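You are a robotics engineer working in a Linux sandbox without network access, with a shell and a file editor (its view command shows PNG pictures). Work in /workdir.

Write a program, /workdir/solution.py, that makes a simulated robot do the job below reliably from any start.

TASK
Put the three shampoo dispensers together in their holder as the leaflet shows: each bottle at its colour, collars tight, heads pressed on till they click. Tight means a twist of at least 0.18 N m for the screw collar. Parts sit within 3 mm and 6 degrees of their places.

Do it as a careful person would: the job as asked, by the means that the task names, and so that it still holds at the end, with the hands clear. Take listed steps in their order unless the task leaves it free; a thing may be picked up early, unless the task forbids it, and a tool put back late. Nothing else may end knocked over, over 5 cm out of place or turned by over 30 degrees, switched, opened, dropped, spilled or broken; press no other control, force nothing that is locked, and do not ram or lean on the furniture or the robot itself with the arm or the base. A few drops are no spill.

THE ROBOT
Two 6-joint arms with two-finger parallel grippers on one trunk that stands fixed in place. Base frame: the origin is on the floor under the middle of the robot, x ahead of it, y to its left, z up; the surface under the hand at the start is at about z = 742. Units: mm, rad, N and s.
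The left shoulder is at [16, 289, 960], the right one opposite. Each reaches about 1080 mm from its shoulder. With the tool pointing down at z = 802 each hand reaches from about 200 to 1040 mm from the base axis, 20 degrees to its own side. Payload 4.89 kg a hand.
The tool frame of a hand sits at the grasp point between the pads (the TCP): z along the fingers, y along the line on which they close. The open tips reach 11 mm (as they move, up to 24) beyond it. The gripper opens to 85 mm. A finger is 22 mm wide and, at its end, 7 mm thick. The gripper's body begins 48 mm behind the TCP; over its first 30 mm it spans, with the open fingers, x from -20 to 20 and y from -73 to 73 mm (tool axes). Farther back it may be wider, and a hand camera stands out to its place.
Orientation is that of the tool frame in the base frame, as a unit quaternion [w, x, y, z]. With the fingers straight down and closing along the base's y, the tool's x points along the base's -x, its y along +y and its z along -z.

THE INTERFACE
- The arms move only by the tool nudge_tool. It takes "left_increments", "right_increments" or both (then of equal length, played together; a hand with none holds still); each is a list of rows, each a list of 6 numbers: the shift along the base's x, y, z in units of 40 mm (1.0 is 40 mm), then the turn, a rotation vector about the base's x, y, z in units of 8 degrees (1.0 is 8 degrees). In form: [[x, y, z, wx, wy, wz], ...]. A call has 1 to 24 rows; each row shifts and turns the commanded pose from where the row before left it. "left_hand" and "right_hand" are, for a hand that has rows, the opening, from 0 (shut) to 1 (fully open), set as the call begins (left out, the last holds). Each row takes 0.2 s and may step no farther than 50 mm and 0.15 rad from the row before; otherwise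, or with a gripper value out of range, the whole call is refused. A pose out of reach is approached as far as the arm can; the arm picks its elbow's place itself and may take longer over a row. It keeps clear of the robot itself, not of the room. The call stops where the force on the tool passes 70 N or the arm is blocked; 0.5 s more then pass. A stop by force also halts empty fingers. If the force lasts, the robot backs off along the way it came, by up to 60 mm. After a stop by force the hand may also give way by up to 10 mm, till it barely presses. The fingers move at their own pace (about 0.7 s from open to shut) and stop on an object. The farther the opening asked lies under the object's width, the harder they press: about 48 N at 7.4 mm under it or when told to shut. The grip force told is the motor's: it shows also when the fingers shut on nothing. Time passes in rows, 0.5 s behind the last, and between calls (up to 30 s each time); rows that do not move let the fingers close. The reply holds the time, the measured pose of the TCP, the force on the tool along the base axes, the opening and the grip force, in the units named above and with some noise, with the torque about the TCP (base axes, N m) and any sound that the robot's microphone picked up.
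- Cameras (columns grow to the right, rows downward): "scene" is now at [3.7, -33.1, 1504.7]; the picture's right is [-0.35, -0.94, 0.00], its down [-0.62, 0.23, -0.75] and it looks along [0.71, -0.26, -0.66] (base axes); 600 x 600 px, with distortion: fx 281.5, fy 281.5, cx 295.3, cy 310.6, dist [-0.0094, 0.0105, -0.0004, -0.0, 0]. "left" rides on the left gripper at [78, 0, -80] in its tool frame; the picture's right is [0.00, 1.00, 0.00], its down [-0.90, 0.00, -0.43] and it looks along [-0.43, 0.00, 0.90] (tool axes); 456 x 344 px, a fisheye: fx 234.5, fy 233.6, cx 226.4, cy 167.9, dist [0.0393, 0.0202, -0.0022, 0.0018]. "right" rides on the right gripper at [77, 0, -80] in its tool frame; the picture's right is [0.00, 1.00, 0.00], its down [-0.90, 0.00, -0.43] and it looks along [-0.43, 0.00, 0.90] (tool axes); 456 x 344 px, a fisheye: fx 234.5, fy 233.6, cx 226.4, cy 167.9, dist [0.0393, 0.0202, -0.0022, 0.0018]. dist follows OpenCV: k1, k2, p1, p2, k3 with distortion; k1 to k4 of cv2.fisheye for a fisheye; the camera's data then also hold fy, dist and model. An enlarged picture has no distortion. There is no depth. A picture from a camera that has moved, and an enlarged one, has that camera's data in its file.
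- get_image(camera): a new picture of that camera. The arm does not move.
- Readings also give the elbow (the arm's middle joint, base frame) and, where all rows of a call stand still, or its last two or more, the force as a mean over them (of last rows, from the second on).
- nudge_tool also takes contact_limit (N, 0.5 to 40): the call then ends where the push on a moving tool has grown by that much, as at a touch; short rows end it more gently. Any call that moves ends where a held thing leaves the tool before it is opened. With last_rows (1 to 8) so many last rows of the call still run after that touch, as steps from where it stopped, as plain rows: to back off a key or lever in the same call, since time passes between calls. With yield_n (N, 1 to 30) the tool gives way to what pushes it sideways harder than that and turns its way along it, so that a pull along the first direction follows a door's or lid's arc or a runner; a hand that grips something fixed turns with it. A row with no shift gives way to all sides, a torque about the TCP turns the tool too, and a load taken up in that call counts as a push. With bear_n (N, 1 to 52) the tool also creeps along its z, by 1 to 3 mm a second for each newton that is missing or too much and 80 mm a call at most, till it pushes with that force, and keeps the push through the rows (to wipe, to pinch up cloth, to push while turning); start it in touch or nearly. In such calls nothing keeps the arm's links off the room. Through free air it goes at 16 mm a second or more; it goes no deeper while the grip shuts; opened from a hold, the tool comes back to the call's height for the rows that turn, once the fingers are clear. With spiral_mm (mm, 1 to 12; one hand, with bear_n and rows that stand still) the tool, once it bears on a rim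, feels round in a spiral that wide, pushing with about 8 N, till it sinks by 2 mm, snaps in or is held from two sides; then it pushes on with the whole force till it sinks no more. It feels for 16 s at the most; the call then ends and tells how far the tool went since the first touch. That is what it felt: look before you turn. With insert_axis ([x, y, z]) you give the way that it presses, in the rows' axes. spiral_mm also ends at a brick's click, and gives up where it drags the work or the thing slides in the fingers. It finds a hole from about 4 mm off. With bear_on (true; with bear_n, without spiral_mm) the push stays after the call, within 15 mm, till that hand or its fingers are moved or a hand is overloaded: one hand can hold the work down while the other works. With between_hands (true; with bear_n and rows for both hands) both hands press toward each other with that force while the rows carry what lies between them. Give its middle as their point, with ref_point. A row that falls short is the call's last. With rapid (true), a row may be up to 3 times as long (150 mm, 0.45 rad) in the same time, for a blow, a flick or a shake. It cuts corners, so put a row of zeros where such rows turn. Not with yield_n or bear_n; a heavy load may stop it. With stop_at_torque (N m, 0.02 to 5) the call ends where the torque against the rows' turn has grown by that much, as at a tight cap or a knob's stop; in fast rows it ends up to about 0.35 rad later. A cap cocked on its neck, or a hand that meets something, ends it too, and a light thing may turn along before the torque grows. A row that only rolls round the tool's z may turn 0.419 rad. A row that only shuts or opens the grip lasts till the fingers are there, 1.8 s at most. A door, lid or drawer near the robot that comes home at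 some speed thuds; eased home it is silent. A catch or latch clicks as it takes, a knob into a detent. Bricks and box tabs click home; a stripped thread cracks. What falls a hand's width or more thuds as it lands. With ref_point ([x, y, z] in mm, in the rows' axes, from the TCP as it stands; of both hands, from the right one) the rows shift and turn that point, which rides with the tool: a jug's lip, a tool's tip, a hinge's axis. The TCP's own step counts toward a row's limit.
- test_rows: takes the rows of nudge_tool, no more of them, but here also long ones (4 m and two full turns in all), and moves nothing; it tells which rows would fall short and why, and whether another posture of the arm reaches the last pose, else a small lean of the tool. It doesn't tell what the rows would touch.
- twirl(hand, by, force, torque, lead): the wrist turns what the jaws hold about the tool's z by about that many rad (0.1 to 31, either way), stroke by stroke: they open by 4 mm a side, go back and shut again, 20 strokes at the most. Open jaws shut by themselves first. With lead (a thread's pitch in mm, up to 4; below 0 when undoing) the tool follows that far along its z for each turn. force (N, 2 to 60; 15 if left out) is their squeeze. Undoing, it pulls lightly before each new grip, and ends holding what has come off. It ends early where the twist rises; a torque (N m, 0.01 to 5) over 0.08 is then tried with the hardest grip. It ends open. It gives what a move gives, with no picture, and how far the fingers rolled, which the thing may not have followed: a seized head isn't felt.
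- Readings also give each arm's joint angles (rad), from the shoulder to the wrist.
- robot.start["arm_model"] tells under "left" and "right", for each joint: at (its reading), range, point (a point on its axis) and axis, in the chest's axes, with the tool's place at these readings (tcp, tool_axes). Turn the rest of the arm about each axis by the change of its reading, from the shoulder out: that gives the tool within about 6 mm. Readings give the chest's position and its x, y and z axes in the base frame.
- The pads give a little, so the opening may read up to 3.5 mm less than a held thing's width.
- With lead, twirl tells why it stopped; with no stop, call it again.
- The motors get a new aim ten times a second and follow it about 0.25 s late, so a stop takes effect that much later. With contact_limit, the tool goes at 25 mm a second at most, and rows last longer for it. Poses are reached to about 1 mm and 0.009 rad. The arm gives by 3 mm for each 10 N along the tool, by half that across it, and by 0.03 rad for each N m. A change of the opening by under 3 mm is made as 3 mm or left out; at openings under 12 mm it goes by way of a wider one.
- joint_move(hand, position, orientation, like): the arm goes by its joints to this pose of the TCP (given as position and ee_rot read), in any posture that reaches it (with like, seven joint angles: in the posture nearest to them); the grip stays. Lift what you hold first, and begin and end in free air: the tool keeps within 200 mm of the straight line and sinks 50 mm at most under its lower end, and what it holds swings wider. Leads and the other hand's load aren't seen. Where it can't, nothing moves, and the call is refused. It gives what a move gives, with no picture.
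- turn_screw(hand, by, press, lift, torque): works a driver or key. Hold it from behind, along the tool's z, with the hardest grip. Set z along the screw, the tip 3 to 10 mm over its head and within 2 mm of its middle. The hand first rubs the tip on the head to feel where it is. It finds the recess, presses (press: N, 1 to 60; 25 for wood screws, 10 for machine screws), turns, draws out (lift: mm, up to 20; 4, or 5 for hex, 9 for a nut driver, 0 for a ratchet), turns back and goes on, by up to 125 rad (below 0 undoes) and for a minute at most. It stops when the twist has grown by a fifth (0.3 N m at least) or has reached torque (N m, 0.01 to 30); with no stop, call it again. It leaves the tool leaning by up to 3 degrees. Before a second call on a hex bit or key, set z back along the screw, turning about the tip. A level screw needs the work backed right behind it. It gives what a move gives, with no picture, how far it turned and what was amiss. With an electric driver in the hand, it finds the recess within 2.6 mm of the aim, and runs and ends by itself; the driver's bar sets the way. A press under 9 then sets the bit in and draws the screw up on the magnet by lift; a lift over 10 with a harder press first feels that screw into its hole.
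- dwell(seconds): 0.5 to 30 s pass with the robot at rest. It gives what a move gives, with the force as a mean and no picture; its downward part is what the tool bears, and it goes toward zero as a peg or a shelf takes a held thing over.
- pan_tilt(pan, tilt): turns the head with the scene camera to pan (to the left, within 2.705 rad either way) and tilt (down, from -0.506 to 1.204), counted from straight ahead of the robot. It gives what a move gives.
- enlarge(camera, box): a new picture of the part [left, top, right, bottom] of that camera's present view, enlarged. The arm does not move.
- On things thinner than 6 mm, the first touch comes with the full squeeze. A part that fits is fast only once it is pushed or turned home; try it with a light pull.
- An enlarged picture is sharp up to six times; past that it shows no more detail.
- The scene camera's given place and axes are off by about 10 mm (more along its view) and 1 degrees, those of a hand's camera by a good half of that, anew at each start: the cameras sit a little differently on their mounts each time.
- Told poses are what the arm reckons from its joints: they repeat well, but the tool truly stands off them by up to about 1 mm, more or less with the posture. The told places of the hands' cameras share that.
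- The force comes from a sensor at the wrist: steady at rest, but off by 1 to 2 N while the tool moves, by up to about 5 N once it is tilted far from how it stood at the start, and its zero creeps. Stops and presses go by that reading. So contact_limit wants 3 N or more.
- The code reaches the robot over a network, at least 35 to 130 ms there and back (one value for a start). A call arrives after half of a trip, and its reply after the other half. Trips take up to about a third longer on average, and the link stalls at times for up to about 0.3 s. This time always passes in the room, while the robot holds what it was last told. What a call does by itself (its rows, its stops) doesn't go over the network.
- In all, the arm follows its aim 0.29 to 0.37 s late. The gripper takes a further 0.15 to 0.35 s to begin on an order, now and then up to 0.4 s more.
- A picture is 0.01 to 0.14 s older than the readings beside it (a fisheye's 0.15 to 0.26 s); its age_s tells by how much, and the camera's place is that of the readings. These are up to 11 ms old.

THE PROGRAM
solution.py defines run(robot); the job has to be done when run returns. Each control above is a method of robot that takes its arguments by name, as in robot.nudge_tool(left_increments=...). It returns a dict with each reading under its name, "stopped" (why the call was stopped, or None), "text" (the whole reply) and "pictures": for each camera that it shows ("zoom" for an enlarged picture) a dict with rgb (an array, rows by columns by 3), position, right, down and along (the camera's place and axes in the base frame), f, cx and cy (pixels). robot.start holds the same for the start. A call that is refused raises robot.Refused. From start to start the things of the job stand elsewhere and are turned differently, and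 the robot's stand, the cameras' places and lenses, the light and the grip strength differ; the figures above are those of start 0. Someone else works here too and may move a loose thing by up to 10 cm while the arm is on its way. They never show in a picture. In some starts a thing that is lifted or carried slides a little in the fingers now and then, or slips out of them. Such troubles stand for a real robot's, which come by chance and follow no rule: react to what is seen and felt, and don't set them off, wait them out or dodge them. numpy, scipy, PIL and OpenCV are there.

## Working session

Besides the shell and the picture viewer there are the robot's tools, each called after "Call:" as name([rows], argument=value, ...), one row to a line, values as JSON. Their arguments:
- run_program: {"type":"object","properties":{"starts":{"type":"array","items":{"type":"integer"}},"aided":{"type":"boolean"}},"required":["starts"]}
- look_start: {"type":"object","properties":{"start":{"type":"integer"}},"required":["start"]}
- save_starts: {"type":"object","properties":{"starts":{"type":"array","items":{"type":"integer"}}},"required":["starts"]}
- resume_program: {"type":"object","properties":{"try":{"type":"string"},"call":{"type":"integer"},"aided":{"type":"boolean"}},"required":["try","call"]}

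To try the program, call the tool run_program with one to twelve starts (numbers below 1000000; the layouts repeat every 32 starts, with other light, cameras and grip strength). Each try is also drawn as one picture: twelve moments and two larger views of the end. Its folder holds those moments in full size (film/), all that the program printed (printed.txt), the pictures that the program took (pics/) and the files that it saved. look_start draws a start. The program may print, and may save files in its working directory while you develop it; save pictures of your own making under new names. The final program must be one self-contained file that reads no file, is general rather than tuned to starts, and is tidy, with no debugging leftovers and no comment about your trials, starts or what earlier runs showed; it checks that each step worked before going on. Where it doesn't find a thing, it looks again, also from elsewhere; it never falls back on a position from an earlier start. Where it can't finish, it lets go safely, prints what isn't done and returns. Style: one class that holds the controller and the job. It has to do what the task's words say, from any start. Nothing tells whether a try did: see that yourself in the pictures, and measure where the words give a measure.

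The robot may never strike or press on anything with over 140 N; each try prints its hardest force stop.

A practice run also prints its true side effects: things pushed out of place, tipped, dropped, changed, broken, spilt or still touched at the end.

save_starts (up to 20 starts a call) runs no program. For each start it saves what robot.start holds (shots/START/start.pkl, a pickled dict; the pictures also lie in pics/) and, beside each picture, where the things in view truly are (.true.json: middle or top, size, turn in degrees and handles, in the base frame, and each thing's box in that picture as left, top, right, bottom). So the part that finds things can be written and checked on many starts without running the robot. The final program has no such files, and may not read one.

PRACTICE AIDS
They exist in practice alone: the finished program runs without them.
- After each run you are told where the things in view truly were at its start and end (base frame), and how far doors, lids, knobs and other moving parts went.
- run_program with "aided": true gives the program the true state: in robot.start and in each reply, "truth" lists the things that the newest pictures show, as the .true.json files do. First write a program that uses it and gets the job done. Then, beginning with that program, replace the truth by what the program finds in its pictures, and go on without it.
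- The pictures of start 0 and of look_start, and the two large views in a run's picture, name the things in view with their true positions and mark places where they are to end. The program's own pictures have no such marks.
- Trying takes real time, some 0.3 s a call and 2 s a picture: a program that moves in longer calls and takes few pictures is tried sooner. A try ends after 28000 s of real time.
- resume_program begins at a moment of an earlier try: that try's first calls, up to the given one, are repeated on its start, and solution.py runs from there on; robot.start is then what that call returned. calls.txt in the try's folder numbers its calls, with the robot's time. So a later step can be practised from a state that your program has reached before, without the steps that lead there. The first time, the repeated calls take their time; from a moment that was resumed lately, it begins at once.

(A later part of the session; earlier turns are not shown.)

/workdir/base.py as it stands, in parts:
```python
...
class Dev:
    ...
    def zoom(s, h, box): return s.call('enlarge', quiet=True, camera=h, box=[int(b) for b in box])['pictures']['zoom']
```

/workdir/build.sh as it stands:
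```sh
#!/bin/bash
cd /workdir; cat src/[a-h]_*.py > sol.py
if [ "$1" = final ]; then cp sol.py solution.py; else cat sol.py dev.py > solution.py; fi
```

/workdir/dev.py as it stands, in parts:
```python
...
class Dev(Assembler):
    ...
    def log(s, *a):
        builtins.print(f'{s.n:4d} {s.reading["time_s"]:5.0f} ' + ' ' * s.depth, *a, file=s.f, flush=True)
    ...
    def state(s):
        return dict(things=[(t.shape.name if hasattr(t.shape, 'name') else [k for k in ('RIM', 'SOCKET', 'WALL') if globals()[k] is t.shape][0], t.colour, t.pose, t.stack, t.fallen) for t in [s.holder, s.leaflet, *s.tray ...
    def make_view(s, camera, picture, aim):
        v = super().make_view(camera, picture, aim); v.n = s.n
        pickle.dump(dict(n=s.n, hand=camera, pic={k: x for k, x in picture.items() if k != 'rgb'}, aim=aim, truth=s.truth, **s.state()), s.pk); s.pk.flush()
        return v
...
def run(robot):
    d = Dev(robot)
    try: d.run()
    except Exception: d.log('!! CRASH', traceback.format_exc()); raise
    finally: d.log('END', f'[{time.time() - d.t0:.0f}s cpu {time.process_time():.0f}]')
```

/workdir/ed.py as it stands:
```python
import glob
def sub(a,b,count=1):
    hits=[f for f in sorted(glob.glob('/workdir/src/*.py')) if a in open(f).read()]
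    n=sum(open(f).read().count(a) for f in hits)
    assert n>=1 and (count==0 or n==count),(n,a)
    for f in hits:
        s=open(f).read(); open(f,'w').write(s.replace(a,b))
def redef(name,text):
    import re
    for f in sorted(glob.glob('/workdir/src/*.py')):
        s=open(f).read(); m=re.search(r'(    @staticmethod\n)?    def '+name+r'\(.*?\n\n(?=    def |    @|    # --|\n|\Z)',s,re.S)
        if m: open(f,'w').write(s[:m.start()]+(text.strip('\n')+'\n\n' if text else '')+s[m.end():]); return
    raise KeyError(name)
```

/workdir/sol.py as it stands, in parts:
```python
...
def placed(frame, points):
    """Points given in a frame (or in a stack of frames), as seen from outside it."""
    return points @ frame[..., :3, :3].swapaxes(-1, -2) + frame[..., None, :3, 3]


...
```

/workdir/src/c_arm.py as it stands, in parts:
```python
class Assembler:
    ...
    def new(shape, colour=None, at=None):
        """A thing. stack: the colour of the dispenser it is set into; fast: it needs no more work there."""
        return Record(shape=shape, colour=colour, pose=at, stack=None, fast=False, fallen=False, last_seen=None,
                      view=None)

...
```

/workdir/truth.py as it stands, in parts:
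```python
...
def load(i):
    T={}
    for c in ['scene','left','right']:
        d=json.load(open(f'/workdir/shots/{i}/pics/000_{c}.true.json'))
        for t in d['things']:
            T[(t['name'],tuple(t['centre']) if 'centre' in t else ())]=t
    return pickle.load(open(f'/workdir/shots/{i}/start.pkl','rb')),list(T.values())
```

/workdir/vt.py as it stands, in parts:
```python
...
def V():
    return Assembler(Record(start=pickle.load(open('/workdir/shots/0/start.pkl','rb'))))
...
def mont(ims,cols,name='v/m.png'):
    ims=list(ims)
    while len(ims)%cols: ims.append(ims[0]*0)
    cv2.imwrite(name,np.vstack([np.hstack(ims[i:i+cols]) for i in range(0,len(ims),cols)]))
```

```bash
cd /workdir && for s in 1 9 27; do echo == $s; cut -c1-230 runs/013_start$s/log.txt | grep -v '^ *File\|^    ' | head -60; ls runs/013_start$s runs/013_start$s/pics | head -40; done; cat vt.py
```

```text
== 1
   1     1  ~ l 2 [ 0.   0.  54.6  0.   0.   0. ]  p [ 483.2  444.4 1101.9] F [-0.5  1.  -0.9] T [-0.14, -0.08, -0.01] w 85.2 g 0.0 
   2     3  ~ l 6 [ -10.  -117.6   99.5    0.     0.     5.8]  p [ 473.4  326.9 1201.4] F [-1.   0.1  0.1] T [-0.09, -0.1, 0.0] w 85.2 g 0.1 
   3     4  ~ r 2 [ 0.   0.  53.8  0.   0.   0. ]  p [ 586.1 -127.  1102.1] F [-0.4  0.1 -0.2] T [-0.01, -0.08, 0.0] w 85.2 g 0.0 
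   4     6  ~ r 8 [-177.8  -51.8   99.3   -0.     0.1   16.4]  p [ 408.3 -178.4 1201.2] F [-0.   0.5 -0.2] T [-0.1, 0.06, 0.0] w 85.2 g 0.1 
   4     6  > survey [4s cpu 0]
   7     9   detect holder [7] .74 .62 .61 [879.1  84.  753.9] yaw 108.7 tilt 1.3 ERR [-23.9 -22.   -0.1] true yaw 109.0 tilt 0
  10    12   detect leaflet [10] .65 .64 .57 .56 [593.5  43.4 870.6] yaw 103.9 tilt 0.5
  10    12   > persist left [9s cpu 1]
  10    12    > calibrate left [9s cpu 1]
  10    12     !! TROUBLE the left camera cannot be brought to the holder
  10    12    mount [0. 0. 0.] [0. 0. 0.] [879.1  84.  753.9] yaw 108.7 tilt 1.3 ERR [-23.9 -22.   -0.1] true yaw 109.0 tilt 0
  10    12  !! CRASH Traceback (most recent call last):
RuntimeError: the left camera cannot be brought to the holder

  10    12  END [9s cpu 1]
runs/013_start1:
calls.txt
film
film.png
log.txt
pics
printed.txt
solution.py
state10.pkl
views.pkl

runs/013_start1/pics:
000_left.json
000_left.png
000_right.json
000_right.png
000_scene.json
000_scene.png
008_zoom.json
008_zoom.png
012_zoom.json
012_zoom.png
== 9
   1     1  ~ l 2 [ 0.   0.  49.8  0.   0.   0. ]  p [ 561.   232.5 1102.6] F [0.1 0.6 0.2] T [-0.09, 0.01, -0.02] w 85.2 g 0.1 
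   2     3  ~ l 6 [-115.4   12.1   98.8    0.     0.1   -6. ]  p [ 445.7  244.2 1200.7] F [-0.7 -0.1  0.4] T [0.03, -0.01, -0.01] w 85.2 g 0.0 
   3     4  ~ r 2 [ 0.   0.  62.9  0.   0.   0. ]  p [ 515.8 -218.5 1102. ] F [-0.1  0.3 -0.6] T [-0.05, -0.01, 0.02] w 85.2 g 0.1 
   4     6  ~ r 6 [-77.4 -11.1  99.4  -0.    0.1   8.4]  p [ 439.  -229.7 1201.6] F [-0.4 -0.   0. ] T [0.04, 0.01, 0.01] w 85.2 g 0.0 
   4     6  > survey [3s cpu 1]
   7     8   detect holder [7] .85 .60 .54 .43 [812.1 140.3 776.6] yaw -97.7 tilt 1.1 ERR [ 6.1 26.3 23.6] true yaw -98.0 tilt 0
  10    11   detect leaflet [10] .63 .51 .49 .48 [1104.3   95.5  883.2] yaw -103.3 tilt 0.2
  10    11   > persist left [8s cpu 1]
  10    11    > calibrate left [8s cpu 1]
  11    17     ~ l 24 [ 523.2 -111.9 -237.3   39.1  -15.  -154.4] _hand=85 p [968.6 133.3 963.2] F [-1.3  0.5  0.3] T [-0.04, -0.13, -0.06] w 85.2 g 0.0 
  12    18     ~ l 1 [0. 0. 0. 0. 0. 0.] _hand=85 p [968.5 133.4 963.5] F [-1.2  0.5  0.4] T [-0.03, -0.1, -0.05] w 85.2 g 0.1 
  13    18     detect holder [13] .87 .70 .58 .57 [804.1 113.9 756.4] yaw -98.1 tilt 0.3 ERR [-1.9 -0.1  3.4] true yaw -98.0 tilt 0
  13    18     fit holder 1 [13] 0.87 share 0.96 moved [-0.2 -0.  -0.2] [-0.1  0.1  0. ] [803.9 113.9 756.2] yaw -98.1 tilt 0.4 ERR [-2.1 -0.1  3.2] true yaw -98.0 tilt 0
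  14    20     ~ l 7 [ 53.   18.4  -3.9  11.5 -28.4  14.6] _hand=85 p [1021.8  151.4  959.6] F [-0.8  1.3  0.2] T [0.03, -0.1, -0.17] w 85.2 g 0.0 
  15    20     detect holder [15] none
  16    26     ~ l 24 [  15.6  -25.9  -64.1 -113.7    5.9   78.4] _hand=85 p [1037.8  125.5  895.5] F [-0.3  0.5  1. ] T [0.01, 0.04, -0.07] w 85.2 g 0.0 
  17    31     ~ l 24 [-27.8  -5.3  64.1 -84.6  83.1  89.2] _hand=85 p [1009.7  120.4  959.9] F [1.8 0.2 0.9] T [0.16, 0.07, -0.31] w 85.2 g 0.0 
  18    32     ~ l 2 [0. 0. 0. 0. 0. 0.] _hand=85 p [1009.7  120.4  959.4] F [2.  0.3 1.1] T [0.17, 0.11, -0.36] w 85.2 g 0.1 
  19    32     detect holder [19] none
  20    35     ~ l 7 [-23.4  51.2   4.   27.8  11.4  14. ] _hand=85 p [986.5 170.9 963.6] F [0.2 0.1 0.5] T [0.07, 0.02, -0.06] w 85.2 g 0.1 
  21    35     detect holder [21] .72 .62 .61 .53 [810.1 116.8 758.5] yaw -98.9 tilt 0.6 ERR [4.1 2.8 5.5] true yaw -98.0 tilt 0
  21    35     fit holder 1 [21] 0.74 share 0.68 moved [-0.8 -0.2 -0.6] [ 0.9  0.6 -0.4] [809.3 116.6 757.9] yaw -99.3 tilt 1.7 ERR [3.3 2.6 4.9] true yaw -98.0 tilt 0
  22    37     ~ l 6 [ 19.  -31.4  -6.1 -15.7 -12.3  15. ] _hand=85 p [1005.3  140.1  957.8] F [-0.1  0.4  1.1] T [0.1, 0.03, -0.09] w 85.2 g 0.1 
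  23    37     detect holder [23] none
  24    39     ~ l 7 [-51.7  30.   16.2  19.7  26.3  14.2] _hand=85 p [953.8 170.1 973.8] F [-0.8  0.1  0.2] T [0.06, 0.0, -0.01] w 85.2 g 0.1 
  25    39     detect holder [25] .95 .67 .66 .50 [805.2 115.8 755. ] yaw -98.1 tilt 0.3 ERR [-0.8  1.8  2. ] true yaw -98.0 tilt 0
  25    39     fit holder 1 [25] 0.95 share 0.87 moved [-0.1  0.  -0.1] [ 0.1  0.1 -0. ] [805.1 115.8 754.8] yaw -98.1 tilt 0.4 ERR [-0.9  1.8  1.8] true yaw -98.0 tilt 0
  26    42     ~ l 8 [ 68.4 -39.6 -14.2 -20.5 -37.3   0.2] _hand=85 p [1021.6  130.7  959.7] F [-0.2  0.7  1.9] T [0.11, 0.16, -0.2] w 85.2 g 0.0 
  27    42     detect holder [27] none
  27    42     !! TROUBLE the views of the holder do not agree
  27    42    mount [ 2.  -1.3  0.5] [3.2 0.3 0.9] [807.2 112.9 754.5] yaw -98.3 tilt 0.0 ERR [ 1.2 -1.1  1.5] true yaw -98.0 tilt 0
  27    42  !! CRASH Traceback (most recent call last):
RuntimeError: the views of the holder do not agree

  27    42  END [29s cpu 3]
runs/013_start9:
calls.txt
film
film.png
log.txt
pics
printed.txt
solution.py
state27.pkl
views.pkl

runs/013_start9/pics:
000_left.json
000_left.png
000_right.json
000_right.png
000_scene.json
000_scene.png
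008_zoom.json
008_zoom.png
011_zoom.json
011_zoom.png
015_zoom.json
015_zoom.png
017_zoom.json
017_zoom.png
023_zoom.json
023_zoom.png
025_zoom.json
025_zoom.png
028_zoom.json
028_zoom.png
030_zoom.json
030_zoom.png
032_zoom.json
032_zoom.png
== 27
   1     2  ~ l 1 [ 0.   0.  12.9  0.   0.   0. ]  p [ 556.1   65.9 1102. ] F [ 0.   0.5 -0.1] T [-0.08, -0.01, 0.0] w 85.0 g 0.0 
   2     4  ~ l 8 [-151.8  107.3   99.4   -0.1   -0.1  -17.1]  p [ 404.2  173.4 1201.6] F [-0.   0.3 -0. ] T [-0.03, 0.0, 0.0] w 85.0 g 0.0 
   3     5  ~ r 1 [ 0.   0.  10.9  0.   0.   0. ]  p [ 499.  -360.9 1101.9] F [-0.3 -0.1 -0.5] T [0.01, -0.04, -0.01] w 85.0 g 0.0 
   4     7  ~ r 5 [-25.8  34.1  99.5   0.    0.   -5.7]  p [ 472.9 -327.  1201.5] F [-0.6  0.2 -0.2] T [0.03, -0.04, 0.01] w 85.0 g 0.1 
   4     7  > survey [4s cpu 0]
   7     9   detect holder [7] .75 .56 .51 .49 [ 747.7 -297.6  767.9] yaw 64.3 tilt 1.0 ERR [ 10.7 -24.6   6.9] true yaw 65.0 tilt 0
  10    12   detect leaflet [10] .68 .57 .55 .55 [ 516.4 -259.2  877.2] yaw 79.6 tilt 1.0 ERR [ 12.4 -20.2   3.2] true yaw 80.0 tilt 0
  10    12   > persist left [9s cpu 1]
  10    12    > calibrate left [9s cpu 1]
  10    12     !! TROUBLE the left camera cannot be brought to the holder
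  10    12    mount [0. 0. 0.] [0. 0. 0.] [ 747.7 -297.6  767.9] yaw 64.3 tilt 1.0 ERR [ 10.7 -24.6   6.9] true yaw 65.0 tilt 0
  10    12  !! CRASH Traceback (most recent call last):
RuntimeError: the left camera cannot be brought to the holder

  10    12  END [9s cpu 1]
runs/013_start27:
calls.txt
film
film.png
log.txt
pics
printed.txt
solution.py
state10.pkl
views.pkl

runs/013_start27/pics:
000_left.json
000_left.png
000_right.json
000_right.png
000_scene.json
000_scene.png
008_zoom.json
008_zoom.png
012_zoom.json
012_zoom.png
import pickle,sys,time,json
from sol import *
np.set_printoptions(precision=2,suppress=True,linewidth=200)
def V():
    return Assembler(Record(start=pickle.load(open('/workdir/shots/0/start.pkl','rb'))))
def mkview(v,o):
    h=o['hand']
    if h!='scene': v.reading.update({h+'_position':o['pos'],h+'_ee_rot':Rotation.from_matrix(o['R']).as_quat(scalar_first=True),h+'_gripper_width':o['w']})
    w=v.make_view(h,o['pic']); w.rgb=o['pic']['rgb']; return w
def thing(t):
    n=t['name']
    sh={'bottle holder':HOLDER,'dip pump':PUMP,'screw collar':COLLAR,'pump head':HEAD,'bottle tray':TRAY,'pump tray':TRAY,'dispenser leaflet':LEAFLET}.get(n,BOTTLE if n.endswith('pump bottle') else None)
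    if not sh: return None
    T=pose([*t['centre'][:2],t['foot_top_z'][0]],(0,0,t['yaw']))
    if sh is HEAD: T=T@spun(-90)@pose((-10.5,0,0))
    return Assembler.new(sh,n.split()[0] if sh is BOTTLE else 'white' if sh.name in('pump','head') else 'black',T)
def draw(v,w,things,k=2):
    im=cv2.resize(w.rgb[:,:,::-1],None,fx=k,fy=k,interpolation=cv2.INTER_CUBIC)
    for t in things:
        if t.pose is None: continue
        P,A,L,sh=v.seen_edges([t],w)
        if not len(P): continue
        off,sure,_=v.match(w,P,A,0.2)
        for u,s in zip((v.project(w,P)+.5)*k-.5,sure): cv2.circle(im,(int(u[0]*16),int(u[1]*16)),12,(0,255,0) if s>.5 else (0,0,255),-1,cv2.LINE_AA,4)
    return im
def mont(ims,cols,name='v/m.png'):
    ims=list(ims)
    while len(ims)%cols: ims.append(ims[0]*0)
    cv2.imwrite(name,np.vstack([np.hstack(ims[i:i+cols]) for i in range(0,len(ims),cols)]))
```

```bash
cd /workdir && python -c "
import cv2,glob,numpy as np
from vt import *
fs=sorted(glob.glob('runs/013_start9/pics/*zoom.png'))
ims=[cv2.imread(f) for f in fs]; print([i.shape for i in ims])
mont([cv2.resize(i,(400,400)) for i in ims],3)
"; cat runs/013_start9/calls.txt | cut -c1-150 | head -40
```

```text
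[(600, 600, 3), (600, 600, 3), (456, 456, 3), (456, 456, 3), (456, 456, 3), (456, 456, 3), (456, 456, 3), (456, 456, 3), (456, 456, 3)]
1 1.1 s nudge_tool
2 3.0 s nudge_tool
3 4.1 s nudge_tool
4 6.0 s nudge_tool
5 7.0 s pan_tilt
6 8.1 s dwell
7 8.1 s enlarge
8 9.8 s pan_tilt
9 10.8 s dwell
10 10.9 s enlarge
11 16.9 s nudge_tool
12 17.7 s nudge_tool
13 17.8 s enlarge
14 20.1 s nudge_tool
15 20.2 s enlarge
16 25.9 s nudge_tool
17 31.4 s nudge_tool
18 32.5 s nudge_tool
19 32.5 s enlarge
20 34.8 s nudge_tool
21 34.8 s enlarge
22 37.0 s nudge_tool
23 37.0 s enlarge
24 39.3 s nudge_tool
25 39.3 s enlarge
26 41.9 s nudge_tool
27 41.9 s enlarge
```

View /workdir/v/m.png

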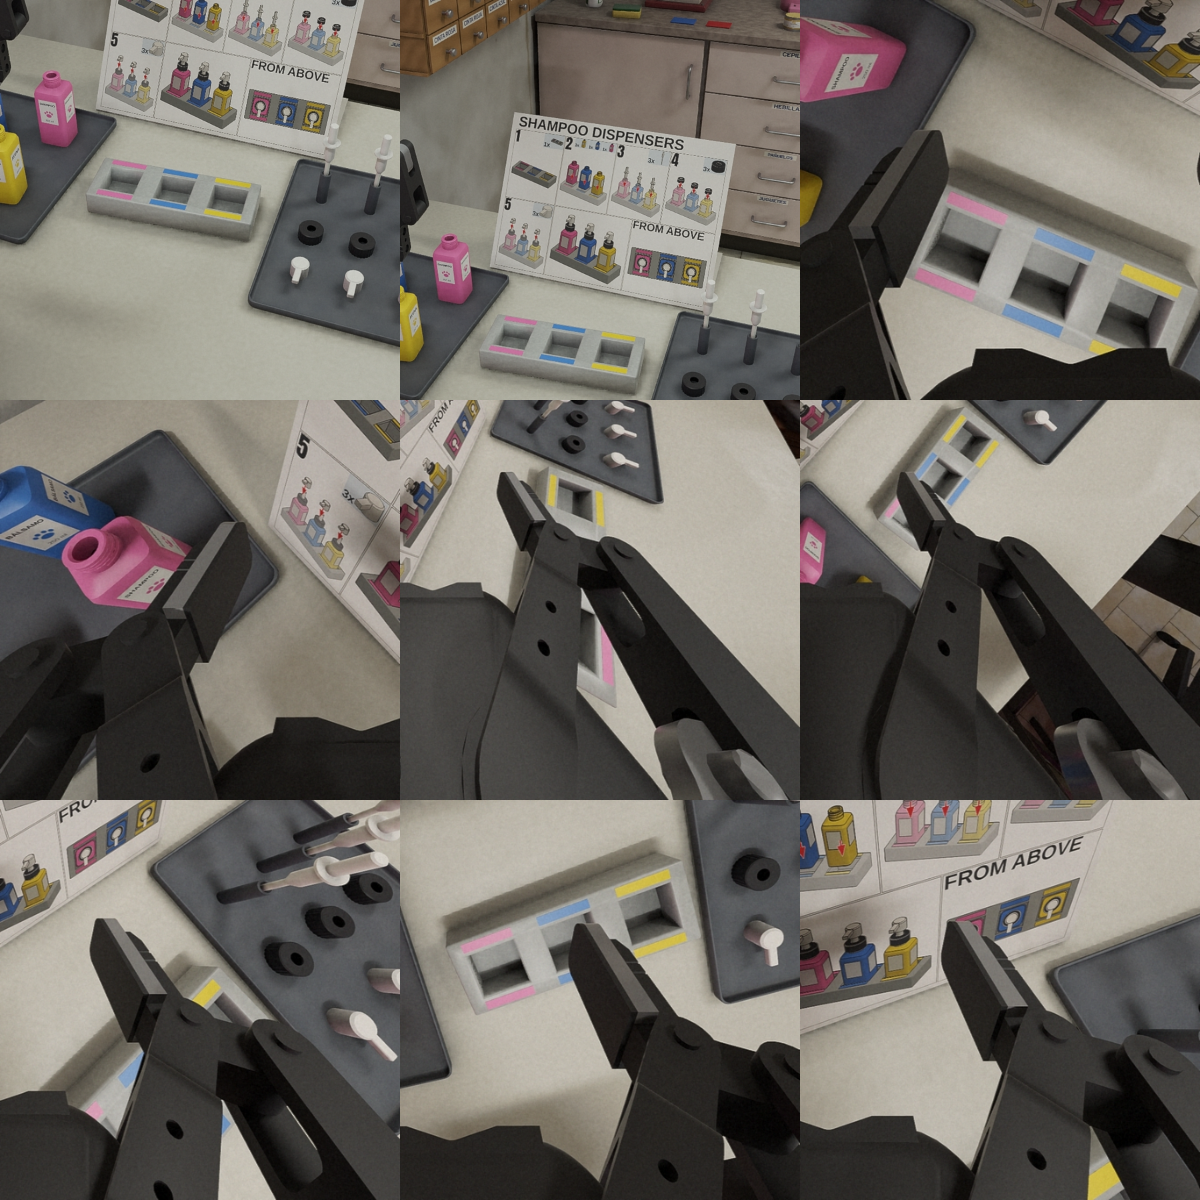

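```bash
cd /workdir && python - <<'E'
from ed import *
sub("return points @ frame[..., :3, :3].swapaxes(-1, -2) + frame[..., None, :3, 3]","return np.atleast_2d(points) @ frame[..., :3, :3].swapaxes(-1, -2) + frame[..., None, :3, 3]")
s=open('dev.py').read().replace("d.log('!! CRASH', traceback.format_exc()); raise","d.log('!! CRASH', traceback.format_exc()); builtins.print('CRASH')")
open('dev.py','w').write(s)
s=open('vt.py').read().replace("v.make_view(h,o['pic'])","v.make_view(h,o['pic'],o.get('aim'))")
s+='''
import glob,os,sol
def restore(st,v=None):
    v=v or V(); v.reading.update(st['reading']); v.table=st['table']; v.mount_error=dict(st['err'])
    fixed=[v.holder,v.leaflet,*v.trays,*v.parts]
    for t,(n,c,P,stack,fallen) in zip(fixed,st['things']): t.pose,t.stack,t.fallen=P,stack,fallen
    v.fixtures=[v.new(getattr(sol,n),at=P) for n,c,P,_,_ in st['things'][len(fixed):]]
    if st.get('held'): h,i,g=st['held']; v.held=Record(hand=h,part=v.parts[i],grip=g)
    v.home=st.get('home',{}); v.active=st.get('active')
    return v
def state(d,n): return restore(pickle.load(open(f'{d}/state{n}.pkl','rb')))
def views(d):
    f=open(d+'/views.pkl','rb'); out={}; pics=sorted(glob.glob(d+'/pics/*zoom.png'),key=lambda p:int(os.path.basename(p).split('_')[0]))
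    for p in pics:
        try: o=pickle.load(f)
        except EOFError: break
        o['path']=p; out[o['n']]=o
    return out
def at(d,n):
    o=views(d)[n]; v=restore(o); o['pic']['rgb']=cv2.imread(o['path'])[:,:,::-1].copy()
    w=v.make_view(o['hand'],o['pic'],o['aim']); w.rgb=o['pic']['rgb']; w.truth=o['truth']; return v,w
'''
open('vt.py','w').write(s)
s=open('dev.py').read().replace("err=dict(s.mount_error),","err=dict(s.mount_error), home=s.home, active=s.active, held=s.held and (s.held.hand, [p is s.held.part for p in s.parts].index(True), s.held.grip),")
open('dev.py','w').write(s)
E
./build.sh
```

```text
(no output)
```

Call:
run_program(starts=[1,9,27], aided=true)

```text
start 1: the program ran to its end; ended at 104 s after 49 calls; force stops 0; side effects: none; picture: runs/014_start1/film.png
truly, at the start (base frame, mm): bottle holder middle [903.0, 106.0, 754.0], turned 109.0 degrees; pink pump bottle middle [889.0, -146.0, 800.0], turned 108.0 degrees; dip pump middle [752.0, 299.0, 810.0], turned 103.0 degrees; blue pump bottle middle [959.0, -242.0, 800.0], turned 97.0 degrees; dip pump middle [734.0, 372.0, 810.0], turned 103.0 degrees; yellow pump bottle middle [1041.0, -114.0, 800.0], turned 113.0 degrees; dip pump middle [717.0, 445.0, 810.0], turned 103.0 degrees; screw collar middle [834.0, 319.0, 747.0], turned -77.0 degrees; pump head middle [918.0, 339.0, 749.0], turned 103.0 degrees; screw collar middle [817.0, 392.0, 747.0], turned -77.0 degrees; pump head middle [901.0, 412.0, 749.0], turned 103.0 degrees; screw collar middle [800.0, 465.0, 747.0], turned -77.0 degrees; pump head middle [883.0, 485.0, 749.0], turned 103.0 degrees; dispenser leaflet middle [623.0, 54.0, 867.0], turned 103.0 degrees; pink ribbon drawer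 middle [499.0, -523.0, 1032.0], slid to 0.0 (shut 0.0, open 117.0)
truly, at the end (base frame, mm): bottle holder middle [903.0, 106.0, 754.0], turned 109.0 degrees; pink pump bottle middle [889.0, -146.0, 800.0], turned 108.0 degrees; dip pump middle [752.0, 299.0, 810.0], turned 103.0 degrees; blue pump bottle middle [959.0, -242.0, 800.0], turned 97.0 degrees; dip pump middle [734.0, 372.0, 810.0], turned 103.0 degrees; yellow pump bottle middle [1041.0, -114.0, 800.0], turned 113.0 degrees; dip pump middle [717.0, 445.0, 810.0], turned 103.0 degrees; screw collar middle [834.0, 319.0, 747.0], turned -77.0 degrees; pump head middle [918.0, 339.0, 749.0], turned 103.0 degrees; screw collar middle [817.0, 392.0, 747.0], turned -77.0 degrees; pump head middle [901.0, 412.0, 749.0], turned 103.0 degrees; screw collar middle [800.0, 465.0, 747.0], turned -77.0 degrees; pump head middle [883.0, 485.0, 749.0], turned 103.0 degrees; pink ribbon drawer middle [499.0, -523.0, 1032.0], slid to 0.0 (shut 0.0, open 117.0); red ribbon drawer middle [368.0, -555.0, 1032.0], slid to 0.0 (shut 0.0, open 117.0)
truly, parts that move: pink ribbon drawer slides from 0 (shut) to 117 (open) mm: 0 at the start, 0 to 0 on the way, 0 at the end; red ribbon drawer slides from 0 (shut) to 117 (open) mm: 0 at the start, 0 to 0 on the way, 0 at the end

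start 9: the program ran to its end; ended at 105 s after 48 calls; force stops 0; side effects: none; picture: runs/014_start9/film.png
truly, at the start (base frame, mm): bottle holder middle [806.0, 114.0, 753.0], turned -98.0 degrees; pink pump bottle middle [953.0, 328.0, 799.0], turned -101.0 degrees; dip pump middle [848.0, -111.0, 809.0], turned -103.0 degrees; blue pump bottle middle [938.0, 446.0, 799.0], turned -112.0 degrees; dip pump middle [832.0, -184.0, 809.0], turned -103.0 degrees; yellow pump bottle middle [805.0, 373.0, 799.0], turned -96.0 degrees; dip pump middle [815.0, -257.0, 809.0], turned -103.0 degrees; screw collar middle [765.0, -92.0, 746.0], turned 77.0 degrees; pump head middle [681.0, -73.0, 748.0], turned -103.0 degrees; screw collar middle [749.0, -165.0, 746.0], turned 77.0 degrees; pump head middle [665.0, -147.0, 748.0], turned -103.0 degrees; screw collar middle [732.0, -238.0, 746.0], turned 77.0 degrees; pump head middle [649.0, -220.0, 748.0], turned -103.0 degrees; pump tray middle [754.0, -166.0, 762.0], turned -103.0 degrees
truly, at the end (base frame, mm): bottle holder middle [806.0, 114.0, 753.0], turned -98.0 degrees; pink pump bottle middle [953.0, 328.0, 799.0], turned -101.0 degrees; dip pump middle [848.0, -111.0, 809.0], turned -103.0 degrees; blue pump bottle middle [938.0, 446.0, 799.0], turned -112.0 degrees; dip pump middle [832.0, -184.0, 809.0], turned -103.0 degrees; yellow pump bottle middle [805.0, 373.0, 799.0], turned -96.0 degrees; dip pump middle [815.0, -257.0, 809.0], turned -103.0 degrees; screw collar middle [765.0, -92.0, 746.0], turned 77.0 degrees; pump head middle [681.0, -73.0, 748.0], turned -103.0 degrees; screw collar middle [749.0, -165.0, 746.0], turned 77.0 degrees; pump head middle [665.0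, -147.0, 748.0], turned -103.0 degrees; screw collar middle [732.0, -238.0, 746.0], turned 77.0 degrees; pump head middle [649.0, -220.0, 748.0], turned -103.0 degrees

start 27: the program ran to its end; ended at 106 s after 47 calls; force stops 0; side effects: none; picture: runs/014_start27/film.png
truly, at the start (base frame, mm): bottle holder middle [737.0, -273.0, 761.0], turned 65.0 degrees; pink pump bottle middle [643.0, -551.0, 807.0], turned 93.0 degrees; dip pump middle [721.0, -60.0, 817.0], turned 80.0 degrees; blue pump bottle middle [686.0, -662.0, 807.0], turned 82.0 degrees; dip pump middle [735.0, 14.0, 817.0], turned 80.0 degrees; yellow pump bottle middle [798.0, -558.0, 807.0], turned 98.0 degrees; dip pump middle [748.0, 88.0, 817.0], turned 80.0 degrees; screw collar middle [805.0, -75.0, 754.0], turned -100.0 degrees; pump head middle [889.0, -90.0, 756.0], turned 80.0 degrees; screw collar middle [818.0, -1.0, 754.0], turned -100.0 degrees; pump head middle [903.0, -16.0, 756.0], turned 80.0 degrees; screw collar middle [832.0, 73.0, 754.0], turned -100.0 degrees; pump head middle [916.0, 57.0, 756.0], turned 80.0 degrees; dispenser leaflet middle [504.0, -239.0, 874.0], turned 80.0 degrees; pump tray middle [813.0, 0.0, 770.0], turned 80.0 degrees
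truly, at the end (base frame, mm): bottle holder middle [737.0, -273.0, 761.0], turned 65.0 degrees; pink pump bottle middle [643.0, -551.0, 807.0], turned 93.0 degrees; dip pump middle [721.0, -60.0, 817.0], turned 80.0 degrees; blue pump bottle middle [686.0, -662.0, 807.0], turned 82.0 degrees; dip pump middle [735.0, 14.0, 817.0], turned 80.0 degrees; yellow pump bottle middle [798.0, -558.0, 807.0], turned 98.0 degrees; dip pump middle [748.0, 88.0, 817.0], turned 80.0 degrees; screw collar middle [805.0, -75.0, 754.0], turned -100.0 degrees; pump head middle [889.0, -90.0, 756.0], turned 80.0 degrees; screw collar middle [818.0, -1.0, 754.0], turned -100.0 degrees; pump head middle [903.0, -16.0, 756.0], turned 80.0 degrees; screw collar middle [832.0, 73.0, 754.0], turned -100.0 degrees; pump head middle [916.0, 57.0, 756.0], turned 80.0 degrees; dispenser leaflet middle [504.0, -239.0, 874.0], turned 80.0 degrees
```

```bash
cd /workdir && for s in 1 9 27; do echo == $s; grep -v ' ~ \|fit holder' runs/014_start$s/log.txt | cut -c1-170 | sed 's/  */ /g'; grep '!!' runs/014_start$s/log.txt; done
```

```text
== 1
 4 6 > survey [4s cpu 1]
 7 9 detect holder [7] .75 .62 .61 [879.1 83.8 753.8] yaw 108.7 tilt 1.3 ERR [-23.9 -22.2 -0.2] true yaw 109.0 tilt 0
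 10 12 detect leaflet [10] .65 .64 .62 .56 [594.1 43.7 869.8] yaw 103.8 tilt 0.6
 10 12 > persist left [9s cpu 1]
 10 12 > calibrate left [9s cpu 1]
 13 19 detect holder [13] .94 .64 .61 .46 [903.4 103. 752.2] yaw 108.8 tilt 0.1 ERR [ 0.4 -3. -1.8] true yaw 109.0 tilt 0
 15 24 detect holder [15] .95 .95 .63 .52 [905.5 103.9 752.9] yaw 108.5 tilt 0.2 ERR [ 2.5 -2.1 -1.1] true yaw 109.0 tilt 0
 17 27 detect holder [17] .98 .68 .66 .55 [905.7 104.7 752.9] yaw 108.9 tilt 0.1 ERR [ 2.7 -1.3 -1.1] true yaw 109.0 tilt 0
 19 31 detect holder [19] .97 .70 .65 .54 [905.3 106.9 752.6] yaw 108.7 tilt 0.1 ERR [ 2.3 0.9 -1.4] true yaw 109.0 tilt 0
 21 34 detect holder [21] .90 .67 .59 .51 [904.7 107.3 753.1] yaw 108.5 tilt 0.3 ERR [ 1.7 1.3 -0.9] true yaw 109.0 tilt 0
 23 39 detect holder [23] .96 .63 .59 .47 [900.7 105.3 752.4] yaw 108.8 tilt 0.3 ERR [-2.3 -0.7 -1.6] true yaw 109.0 tilt 0
 25 42 detect holder [25] .85 .65 .64 .55 [901.4 106.7 753.7] yaw 108.4 tilt 0.4 ERR [-1.6 0.7 -0.3] true yaw 109.0 tilt 0
 25 42 mount [-3.2 -0.2 -1.5] [-0.8 1. 2.6] [903.3 105.3 754. ] yaw 108.5 tilt 0.0 ERR [ 0.3 -0.7 0. ] true yaw 109.0 tilt 0
 25 42 > persist right [34s cpu 4]
 25 42 > calibrate right [34s cpu 4]
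 29 53 detect holder [29] .97 .69 .63 .55 [914.2 97.1 754.5] yaw 109.1 tilt 0.5 ERR [11.2 -8.9 0.5] true yaw 109.0 tilt 0
 31 56 detect holder [31] .98 .66 .64 .55 [911.6 94.5 752.8] yaw 109.2 tilt 0.5 ERR [ 8.6 -11.5 -1.2] true yaw 109.0 tilt 0
 33 58 detect holder [33] .96 .67 .65 .56 [908.4 92.8 754.5] yaw 109.1 tilt 0.5 ERR [ 5.4 -13.2 0.5] true yaw 109.0 tilt 0
 35 63 detect holder [35] .95 .95 .57 .53 [899.3 114.5 744.2] yaw 109.2 tilt 0.3 ERR [-3.7 8.5 -9.8] true yaw 109.0 tilt 0
 37 65 detect holder [37] .96 .65 .54 .40 [901.8 115.6 744.3] yaw 109.2 tilt 0.3 ERR [-1.2 9.6 -9.7] true yaw 109.0 tilt 0
 39 67 detect holder [39] .92 .92 .60 .53 [903.5 114.8 743.7] yaw 109.2 tilt 0.4 ERR [ 0.5 8.8 -10.3] true yaw 109.0 tilt 0
 41 69 detect holder [41] .96 .95 .61 .52 [905.5 114.8 743.9] yaw 109.2 tilt 0.4 ERR [ 2.5 8.8 -10.1] true yaw 109.0 tilt 0
 41 69 mount [-7.6 8.5 -3. ] [-2.6 -2.7 5.4] [903.6 105.9 753.9] yaw 108.7 tilt 0.0 ERR [ 0.6 -0.1 -0.1] true yaw 109.0 tilt 0
 41 69 > seek [57s cpu 6]
 43 72 detect leaflet [43] .74 .53 .53 .50 [623.7 53.8 865.8] yaw 103.5 tilt 0.1 ERR [ 0.7 -0.2 -1.2] true yaw 103.0 tilt 0
 43 72 > seek [60s cpu 6]
 45 77 detect tray [45] .79 .46 .38 .32 [ 983.3 -180.3 740. ] yaw 103.7 tilt 0.3 ERR [-1.7 -1.3 -1. ] true yaw 104.0 tilt 0
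 45 77 > seek [64s cpu 6]
 48 85 detect tray [48] .91 .56 .48 .46 [812.2 389.8 737.9] yaw 103.2 tilt 0.1 ERR [ 0.2 -1.2 -26.1] true yaw 103.0 tilt 0
 48 85 detect bottle [45, 48] .64 .61 .41 [ 889.6 -145.2 799.6] yaw 17.5 tilt 0.0 ERR [ 0.6 0.8 -0.4] true yaw 108.0 tilt 0
 48 85 detect bottle [45, 48] .80 .79 .47 .41 [ 959.2 -241.7 799.7] yaw 6.6 tilt 0.1 ERR [ 0.2 0.3 -0.3] true yaw 97.0 tilt 0
 48 85 detect bottle [45, 48] .80 .78 .46 .36 [1041.3 -113.8 799.6] yaw 22.7 tilt 0.1 ERR [ 0.3 0.2 -0.4] true yaw 113.0 tilt 0
 48 85 detect pump [45, 48] .79 .75 .70 .49 [751.7 299.1 810.1] yaw -0.3 tilt 0.1 ERR [-0.3 0.1 0.1] true yaw 103.0 tilt 0
 48 85 detect pump [45, 48] .75 .70 .58 .49 [734.5 372.2 810. ] yaw 0.5 tilt 0.1 ERR [0.5 0.2 0. ] true yaw 103.0 tilt 0
 48 85 detect pump [45, 48] .70 .58 .51 .49 [717.4 445. 810.2] yaw 0.3 tilt 0.1 ERR [ 0.4 -0. 0.2] true yaw 103.0 tilt 0
 48 85 detect collar [45, 48] .84 .80 .79 .78 [720.1 369.5 746.4] yaw -0.7 tilt 0.0 ERR [-96.9 -22.5 -0.6] true yaw -77.0 tilt 0
 48 85 detect collar [45, 48] .80 .79 .78 .75 [800.9 464.3 746.7] yaw -0.1 tilt 0.0 ERR [ 0.9 -0.7 -0.3] true yaw -77.0 tilt 0
 48 85 detect collar [45, 48] .80 .79 .75 .74 [818.8 391.4 747. ] yaw -0.0 tilt 0.0 ERR [ 1.8 -0.6 -0. ] true yaw -77.0 tilt 0
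 48 85 detect head [45, 48] .76 .74 .71 .61 [872.9 481.1 749. ] yaw 14.2 tilt 0.0 ERR [ 0.1 -1.3 0. ] true yaw 103.0 tilt 0
 48 85 detect head [45, 48] .74 .71 .54 .53 [907.7 335.3 748.9] yaw 12.6 tilt 0.0 ERR [-0.1 -1.4 -0.1] true yaw 103.0 tilt 0
 48 85 detect head [45, 48] .79 .71 .53 .48 [890.3 408.3 749. ] yaw 13.4 tilt 0.0 ERR [-0.5 -1.3 0. ] true yaw 103.0 tilt 0
 49 104 END [102s cpu 22]
== 9
 4 6 > survey [4s cpu 0]
 7 8 detect holder [7] .85 .60 .54 .45 [811.2 140.1 777.3] yaw -97.7 tilt 1.2 ERR [ 5.2 26.1 24.3] true yaw -98.0 tilt 0
 10 11 detect leaflet [10] .68 .52 .51 .50 [1130.3 92.6 871.8] yaw -102.9 tilt 0.7
 10 11 > persist left [8s cpu 1]
 10 11 > calibrate left [8s cpu 1]
 12 16 detect holder [12] .99 .67 .66 .56 [804.3 114.2 755.7] yaw -98.1 tilt 0.2 ERR [-1.7 0.2 2.7] true yaw -98.0 tilt 0
 14 20 detect holder [14] .92 .92 .56 .39 [804.7 114.5 756.4] yaw -98.3 tilt 0.5 ERR [-1.3 0.5 3.4] true yaw -98.0 tilt 0
 16 24 detect holder [16] .99 .68 .65 .56 [803.8 111.7 752.4] yaw -98.0 tilt 0.3 ERR [-2.2 -2.3 -0.6] true yaw -98.0 tilt 0
 18 29 detect holder [18] .85 .64 .62 .50 [805.2 112.2 756.9] yaw -98.1 tilt 0.5 ERR [-0.8 -1.8 3.9] true yaw -98.0 tilt 0
 20 33 detect holder [20] .92 .60 .60 .45 [808.9 114.7 754.1] yaw -98.1 tilt 0.3 ERR [2.9 0.7 1.1] true yaw -98.0 tilt 0
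 22 36 detect holder [22] .96 .61 .59 .41 [808. 113.6 755.6] yaw -98.2 tilt 0.5 ERR [ 2. -0.4 2.6] true yaw -98.0 tilt 0
 24 41 detect holder [24] .97 .68 .66 .55 [803.6 115.8 753. ] yaw -98.0 tilt 0.3 ERR [-2.4 1.8 -0. ] true yaw -98.0 tilt 0
 24 41 mount [ 1.2 -0.5 1.8] [ 3.9 -0.8 7.1] [806.1 113.5 752.7] yaw -98.8 tilt 0.0 ERR [ 0.1 -0.5 -0.3] true yaw -98.0 tilt 0
 24 41 > persist right [32s cpu 3]
 24 41 > calibrate right [32s cpu 3]
 29 55 detect holder [29] .98 .70 .66 .53 [808.6 118. 756.4] yaw -97.4 tilt 0.4 ERR [2.6 4. 3.4] true yaw -98.0 tilt 0
 31 60 detect holder [31] .95 .95 .61 .47 [812. 112.1 749.5] yaw -97.8 tilt 0.8 ERR [ 6. -1.9 -3.5] true yaw -98.0 tilt 0
 33 62 detect holder [33] .94 .63 .58 .50 [809.8 109. 751.2] yaw -97.5 tilt 0.4 ERR [ 3.8 -5. -1.8] true yaw -98.0 tilt 0
 35 64 detect holder [35] .92 .92 .67 .46 [807.6 108.5 750.5] yaw -97.7 tilt 0.8 ERR [ 1.6 -5.5 -2.5] true yaw -98.0 tilt 0
 37 67 detect holder [37] .94 .67 .66 .52 [802. 109.7 751.9] yaw -97.4 tilt 0.6 ERR [-4. -4.3 -1.1] true yaw -98.0 tilt 0
 39 71 detect holder [39] .97 .66 .64 .55 [802.3 116.1 756.1] yaw -97.5 tilt 0.4 ERR [-3.7 2.1 3.1] true yaw -98.0 tilt 0
 41 75 detect holder [41] .93 .64 .60 .50 [807. 119.8 754.4] yaw -97.4 tilt 0.1 ERR [1. 5.8 1.4] true yaw -98.0 tilt 0
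 41 75 mount [3.9 5.8 1.7] [ 2.5 -0.9 9.1] [806.9 113.9 753. ] yaw -98.3 tilt 0.0 ERR [ 0.9 -0.1 0. ] true yaw -98.0 tilt 0
 41 75 > seek [58s cpu 5]
 43 78 detect leaflet [43] .86 .71 .56 .52 [1088.2 59.8 866. ] yaw -102.9 tilt 0.3 ERR [0.2 0.8 1. ] true yaw -103.0 tilt 0
 43 78 > seek [60s cpu 6]
 45 81 detect tray [45] .82 .50 .48 .48 [886.5 403.7 738. ] yaw 74.9 tilt 0.1 ERR [ 1.5 0.7 -2. ] true yaw -105.0 tilt 0
 45 81 > seek [63s cpu 6]
 47 85 detect tray [47] .91 .51 .49 .31 [ 754.6 -165.5 736.7] yaw 77.2 tilt 0.1 ERR [ 0.6 0.5 -25.3] true yaw -103.0 tilt 0
 47 85 detect bottle [45, 47] .79 .78 .35 .35 [953.3 327.7 799.1] yaw 78.5 tilt 0.0 ERR [ 0.3 -0.3 0.1] true yaw -101.0 tilt 0
 47 85 detect bottle [45, 47] .79 .77 .39 .36 [939.1 446.1 798.6] yaw 68.5 tilt 0.1 ERR [ 1.1 0.1 -0.4] true yaw -112.0 tilt 0
 47 85 detect bottle [45, 47] .78 .78 .37 .29 [805.1 373.1 799.3] yaw 84.2 tilt 0.1 ERR [0.1 0.1 0.3] true yaw -96.0 tilt 0
 47 85 detect pump [45, 47] .74 .72 .72 .48 [ 831.8 -183.9 809.3] yaw -0.0 tilt 0.1 ERR [-0.2 0.1 0.3] true yaw -103.0 tilt 0
 47 85 detect pump [45, 47] .72 .72 .48 .46 [ 848.6 -111. 809. ] yaw 0.1 tilt 0.1 ERR [ 0.6 -0. 0. ] true yaw -103.0 tilt 0
 47 85 detect pump [45, 47] .72 .48 .46 .40 [ 815.3 -256.8 809.4] yaw -0.1 tilt 0.0 ERR [0.3 0.2 0.4] true yaw -103.0 tilt 0
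 47 85 detect collar [45, 47] .81 .79 .78 .73 [765.4 -91.1 746. ] yaw -0.8 tilt 0.0 ERR [0.4 0.9 0. ] true yaw 77.0 tilt 0
 47 85 detect collar [45, 47] .81 .79 .73 .72 [ 748.2 -163.7 746.3] yaw -0.0 tilt 0.0 ERR [-0.8 1.3 0.3] true yaw 77.0 tilt 0
 47 85 detect collar [45, 47] .81 .79 .72 .45 [ 843.4 -272.5 745.7] yaw 1.4 tilt 0.0 ERR [111.4 -34.5 -0.3] true yaw 77.0 tilt 0
 47 85 detect head [45, 47] .74 .71 .71 .58 [692.9 -75.2 748.1] yaw 166.1 tilt 0.0 ERR [1.7 0.4 0.1] true yaw -103.0 tilt 0
 47 85 detect head [45, 47] .71 .71 .58 .57 [ 659.7 -221.6 748.1] yaw 166.9 tilt 0.1 ERR [0.4 0.8 0.1] true yaw -103.0 tilt 0
 47 85 detect head [45, 47] .71 .58 .57 .53 [ 676.1 -147.9 748. ] yaw 167.5 tilt 0.1 ERR [ 0.8 1.3 -0. ] true yaw -103.0 tilt 0
 48 105 END [99s cpu 21]
== 27
 4 7 > survey [5s cpu 1]
 7 9 detect holder [7] .74 .57 .48 .43 [ 747.7 -297.5 768.2] yaw 64.3 tilt 1.0 ERR [ 10.7 -24.5 7.2] true yaw 65.0 tilt 0
 10 12 detect leaflet [10] .68 .58 .56 .55 [ 516.4 -259.3 877.2] yaw 79.6 tilt 1.0 ERR [ 12.4 -20.3 3.2] true yaw 80.0 tilt 0
 10 12 > persist left [10s cpu 2]
 10 12 > calibrate left [10s cpu 2]
 13 19 detect holder [13] .95 .64 .62 .55 [ 734.3 -277.1 761.5] yaw 64.3 tilt 0.2 ERR [-2.7 -4.1 0.5] true yaw 65.0 tilt 0
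 15 24 detect holder [15] .98 .65 .65 .53 [ 740.2 -273.4 762.1] yaw 64.1 tilt 0.5 ERR [ 3.2 -0.4 1.1] true yaw 65.0 tilt 0
 17 26 detect holder [17] .96 .70 .68 .56 [ 740.2 -271.2 762.4] yaw 64.1 tilt 0.5 ERR [3.2 1.8 1.4] true yaw 65.0 tilt 0
 19 29 detect holder [19] .93 .66 .66 .56 [ 739. -270.1 762.3] yaw 64.1 tilt 0.7 ERR [2. 2.9 1.3] true yaw 65.0 tilt 0
 21 34 detect holder [21] .99 .66 .62 .51 [ 732.7 -270.4 760. ] yaw 64.5 tilt 0.5 ERR [-4.3 2.6 -1. ] true yaw 65.0 tilt 0
 23 37 detect holder [23] .97 .67 .63 .53 [ 731.9 -272.1 761.3] yaw 64.3 tilt 0.5 ERR [-5.1 0.9 0.3] true yaw 65.0 tilt 0
 25 39 detect holder [25] .99 .68 .68 .57 [ 731.7 -273.8 760. ] yaw 64.5 tilt 0.5 ERR [-5.3 -0.8 -1. ] true yaw 65.0 tilt 0
 25 39 mount [-5.9 2.1 0.9] [ 6.4 3.3 -1.5] [ 736.1 -273.2 760.6] yaw 64.5 tilt 0.0 ERR [-0.9 -0.2 -0.4] true yaw 65.0 tilt 0
 25 39 > persist right [32s cpu 3]
 25 39 > calibrate right [32s cpu 3]
 28 51 detect holder [28] .95 .61 .59 .48 [ 745.4 -276.4 757.2] yaw 64.1 tilt 0.4 ERR [ 8.4 -3.4 -3.8] true yaw 65.0 tilt 0
 30 54 detect holder [30] .81 .61 .57 .50 [ 738.5 -276.5 752. ] yaw 64.2 tilt 0.7 ERR [ 1.5 -3.5 -9. ] true yaw 65.0 tilt 0
 32 58 detect holder [32] .95 .60 .51 .45 [ 733.9 -274.7 752.4] yaw 64.2 tilt 0.9 ERR [-3.1 -1.7 -8.6] true yaw 65.0 tilt 0
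 34 62 detect holder [34] .97 .65 .62 .50 [ 729. -276.5 759.5] yaw 64.1 tilt 0.8 ERR [-8. -3.5 -1.5] true yaw 65.0 tilt 0
 36 66 detect holder [36] .98 .64 .63 .51 [ 736.5 -264.2 757.6] yaw 64.1 tilt 0.4 ERR [-0.5 8.8 -3.4] true yaw 65.0 tilt 0
 38 69 detect holder [38] .97 .61 .59 .47 [ 742.6 -266.4 764.2] yaw 64.4 tilt 0.8 ERR [5.6 6.6 3.2] true yaw 65.0 tilt 0
 40 73 detect holder [40] .96 .95 .44 .43 [ 740.4 -269.1 753. ] yaw 64.1 tilt 0.8 ERR [ 3.4 3.9 -8. ] true yaw 65.0 tilt 0
 40 73 mount [-1.7 3.9 -1.5] [-8.6 1.5 -3.6] [ 737.5 -272.9 760.5] yaw 64.5 tilt 0.0 ERR [ 0.5 0.1 -0.5] true yaw 65.0 tilt 0
 40 73 > seek [60s cpu 6]
 42 77 detect leaflet [42] .66 .49 .48 .43 [ 505.4 -241.6 873.8] yaw 79.6 tilt 0.1 ERR [ 1.4 -2.6 -0.2] true yaw 80.0 tilt 0
 42 77 > seek [63s cpu 6]
 44 82 detect tray [44] .91 .48 .44 .43 [ 726.7 -608.1 745.5] yaw 89.1 tilt 0.1 ERR [-0.3 -1.1 -2.5] true yaw 89.0 tilt 0
 44 82 > seek [69s cpu 6]
 46 86 detect tray [46] .89 .56 .48 .33 [813.6 -0.2 744.9] yaw 79.6 tilt 0.1 ERR [ 0.6 -0.2 -25.1] true yaw 80.0 tilt 0
 46 86 detect bottle [44, 46] .64 .63 .35 .35 [ 643.5 -550.4 806.4] yaw 3.2 tilt 0.1 ERR [ 0.5 0.6 -0.6] true yaw 93.0 tilt 0
 46 86 detect bottle [44, 46] .77 .77 .39 .38 [ 686.5 -661.7 806.3] yaw 82.3 tilt 0.0 ERR [ 0.5 0.3 -0.7] true yaw 82.0 tilt 0
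 46 86 detect bottle [44, 46] .80 .79 .36 .36 [ 798.2 -558.4 806.4] yaw 8.2 tilt 0.1 ERR [ 0.2 -0.4 -0.6] true yaw 98.0 tilt 0
 46 86 detect pump [44, 46] .77 .71 .71 .48 [748.9 87.7 816.6] yaw 0.2 tilt 0.1 ERR [ 0.9 -0.3 -0.4] true yaw 80.0 tilt 0
 46 86 detect pump [44, 46] .71 .71 .48 .44 [735.6 14. 816.7] yaw 0.1 tilt 0.1 ERR [ 0.6 -0. -0.3] true yaw 80.0 tilt 0
 46 86 detect pump [44, 46] .71 .48 .44 .43 [722.2 -59.7 816.7] yaw 0.1 tilt 0.1 ERR [ 1.2 0.3 -0.3] true yaw 80.0 tilt 0
 46 86 detect collar [44, 46] .81 .77 .75 .73 [833.1 73. 753.5] yaw 0.4 tilt 0.0 ERR [ 1.1 0. -0.5] true yaw -100.0 tilt 0
 46 86 detect collar [44, 46] .77 .75 .73 .70 [806.3 -75.8 753.7] yaw 0.1 tilt 0.0 ERR [ 1.3 -0.8 -0.3] true yaw -100.0 tilt 0
 46 86 detect collar [44, 46] .77 .75 .73 .70 [819.8 -1.9 753.7] yaw -0.1 tilt 0.0 ERR [ 1.8 -0.9 -0.3] true yaw -100.0 tilt 0
 46 86 detect head [44, 46] .73 .73 .70 .70 [893.2 -14.4 755.5] yaw -10.7 tilt 0.1 ERR [ 0.5 -0.3 -0.5] true yaw 80.0 tilt 0
 46 86 detect head [44, 46] .87 .73 .70 .70 [879.6 -88.8 755.5] yaw -10.1 tilt 0.1 ERR [ 1. -0.6 -0.5] true yaw 80.0 tilt 0
 46 86 detect head [44, 46] .87 .70 .70 .63 [906.1 59.1 755.7] yaw -9.2 tilt 0.0 ERR [ 0.4 0.4 -0.3] true yaw 80.0 tilt 0
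 47 106 END [103s cpu 22]
```

```bash
cd /workdir && cat > t.py <<'E'
from vt import *
ims=[]
for d,ns in (('runs/014_start1',(45,48)),('runs/014_start9',(45,47)),('runs/014_start27',(44,46))):
    for n in ns:
        v,w=at(d,n); ims.append(w.rgb[:,:,::-1])
mont(ims[0::2]+ims[1::2],3)
E
python t.py
```

```text
(no output)
```

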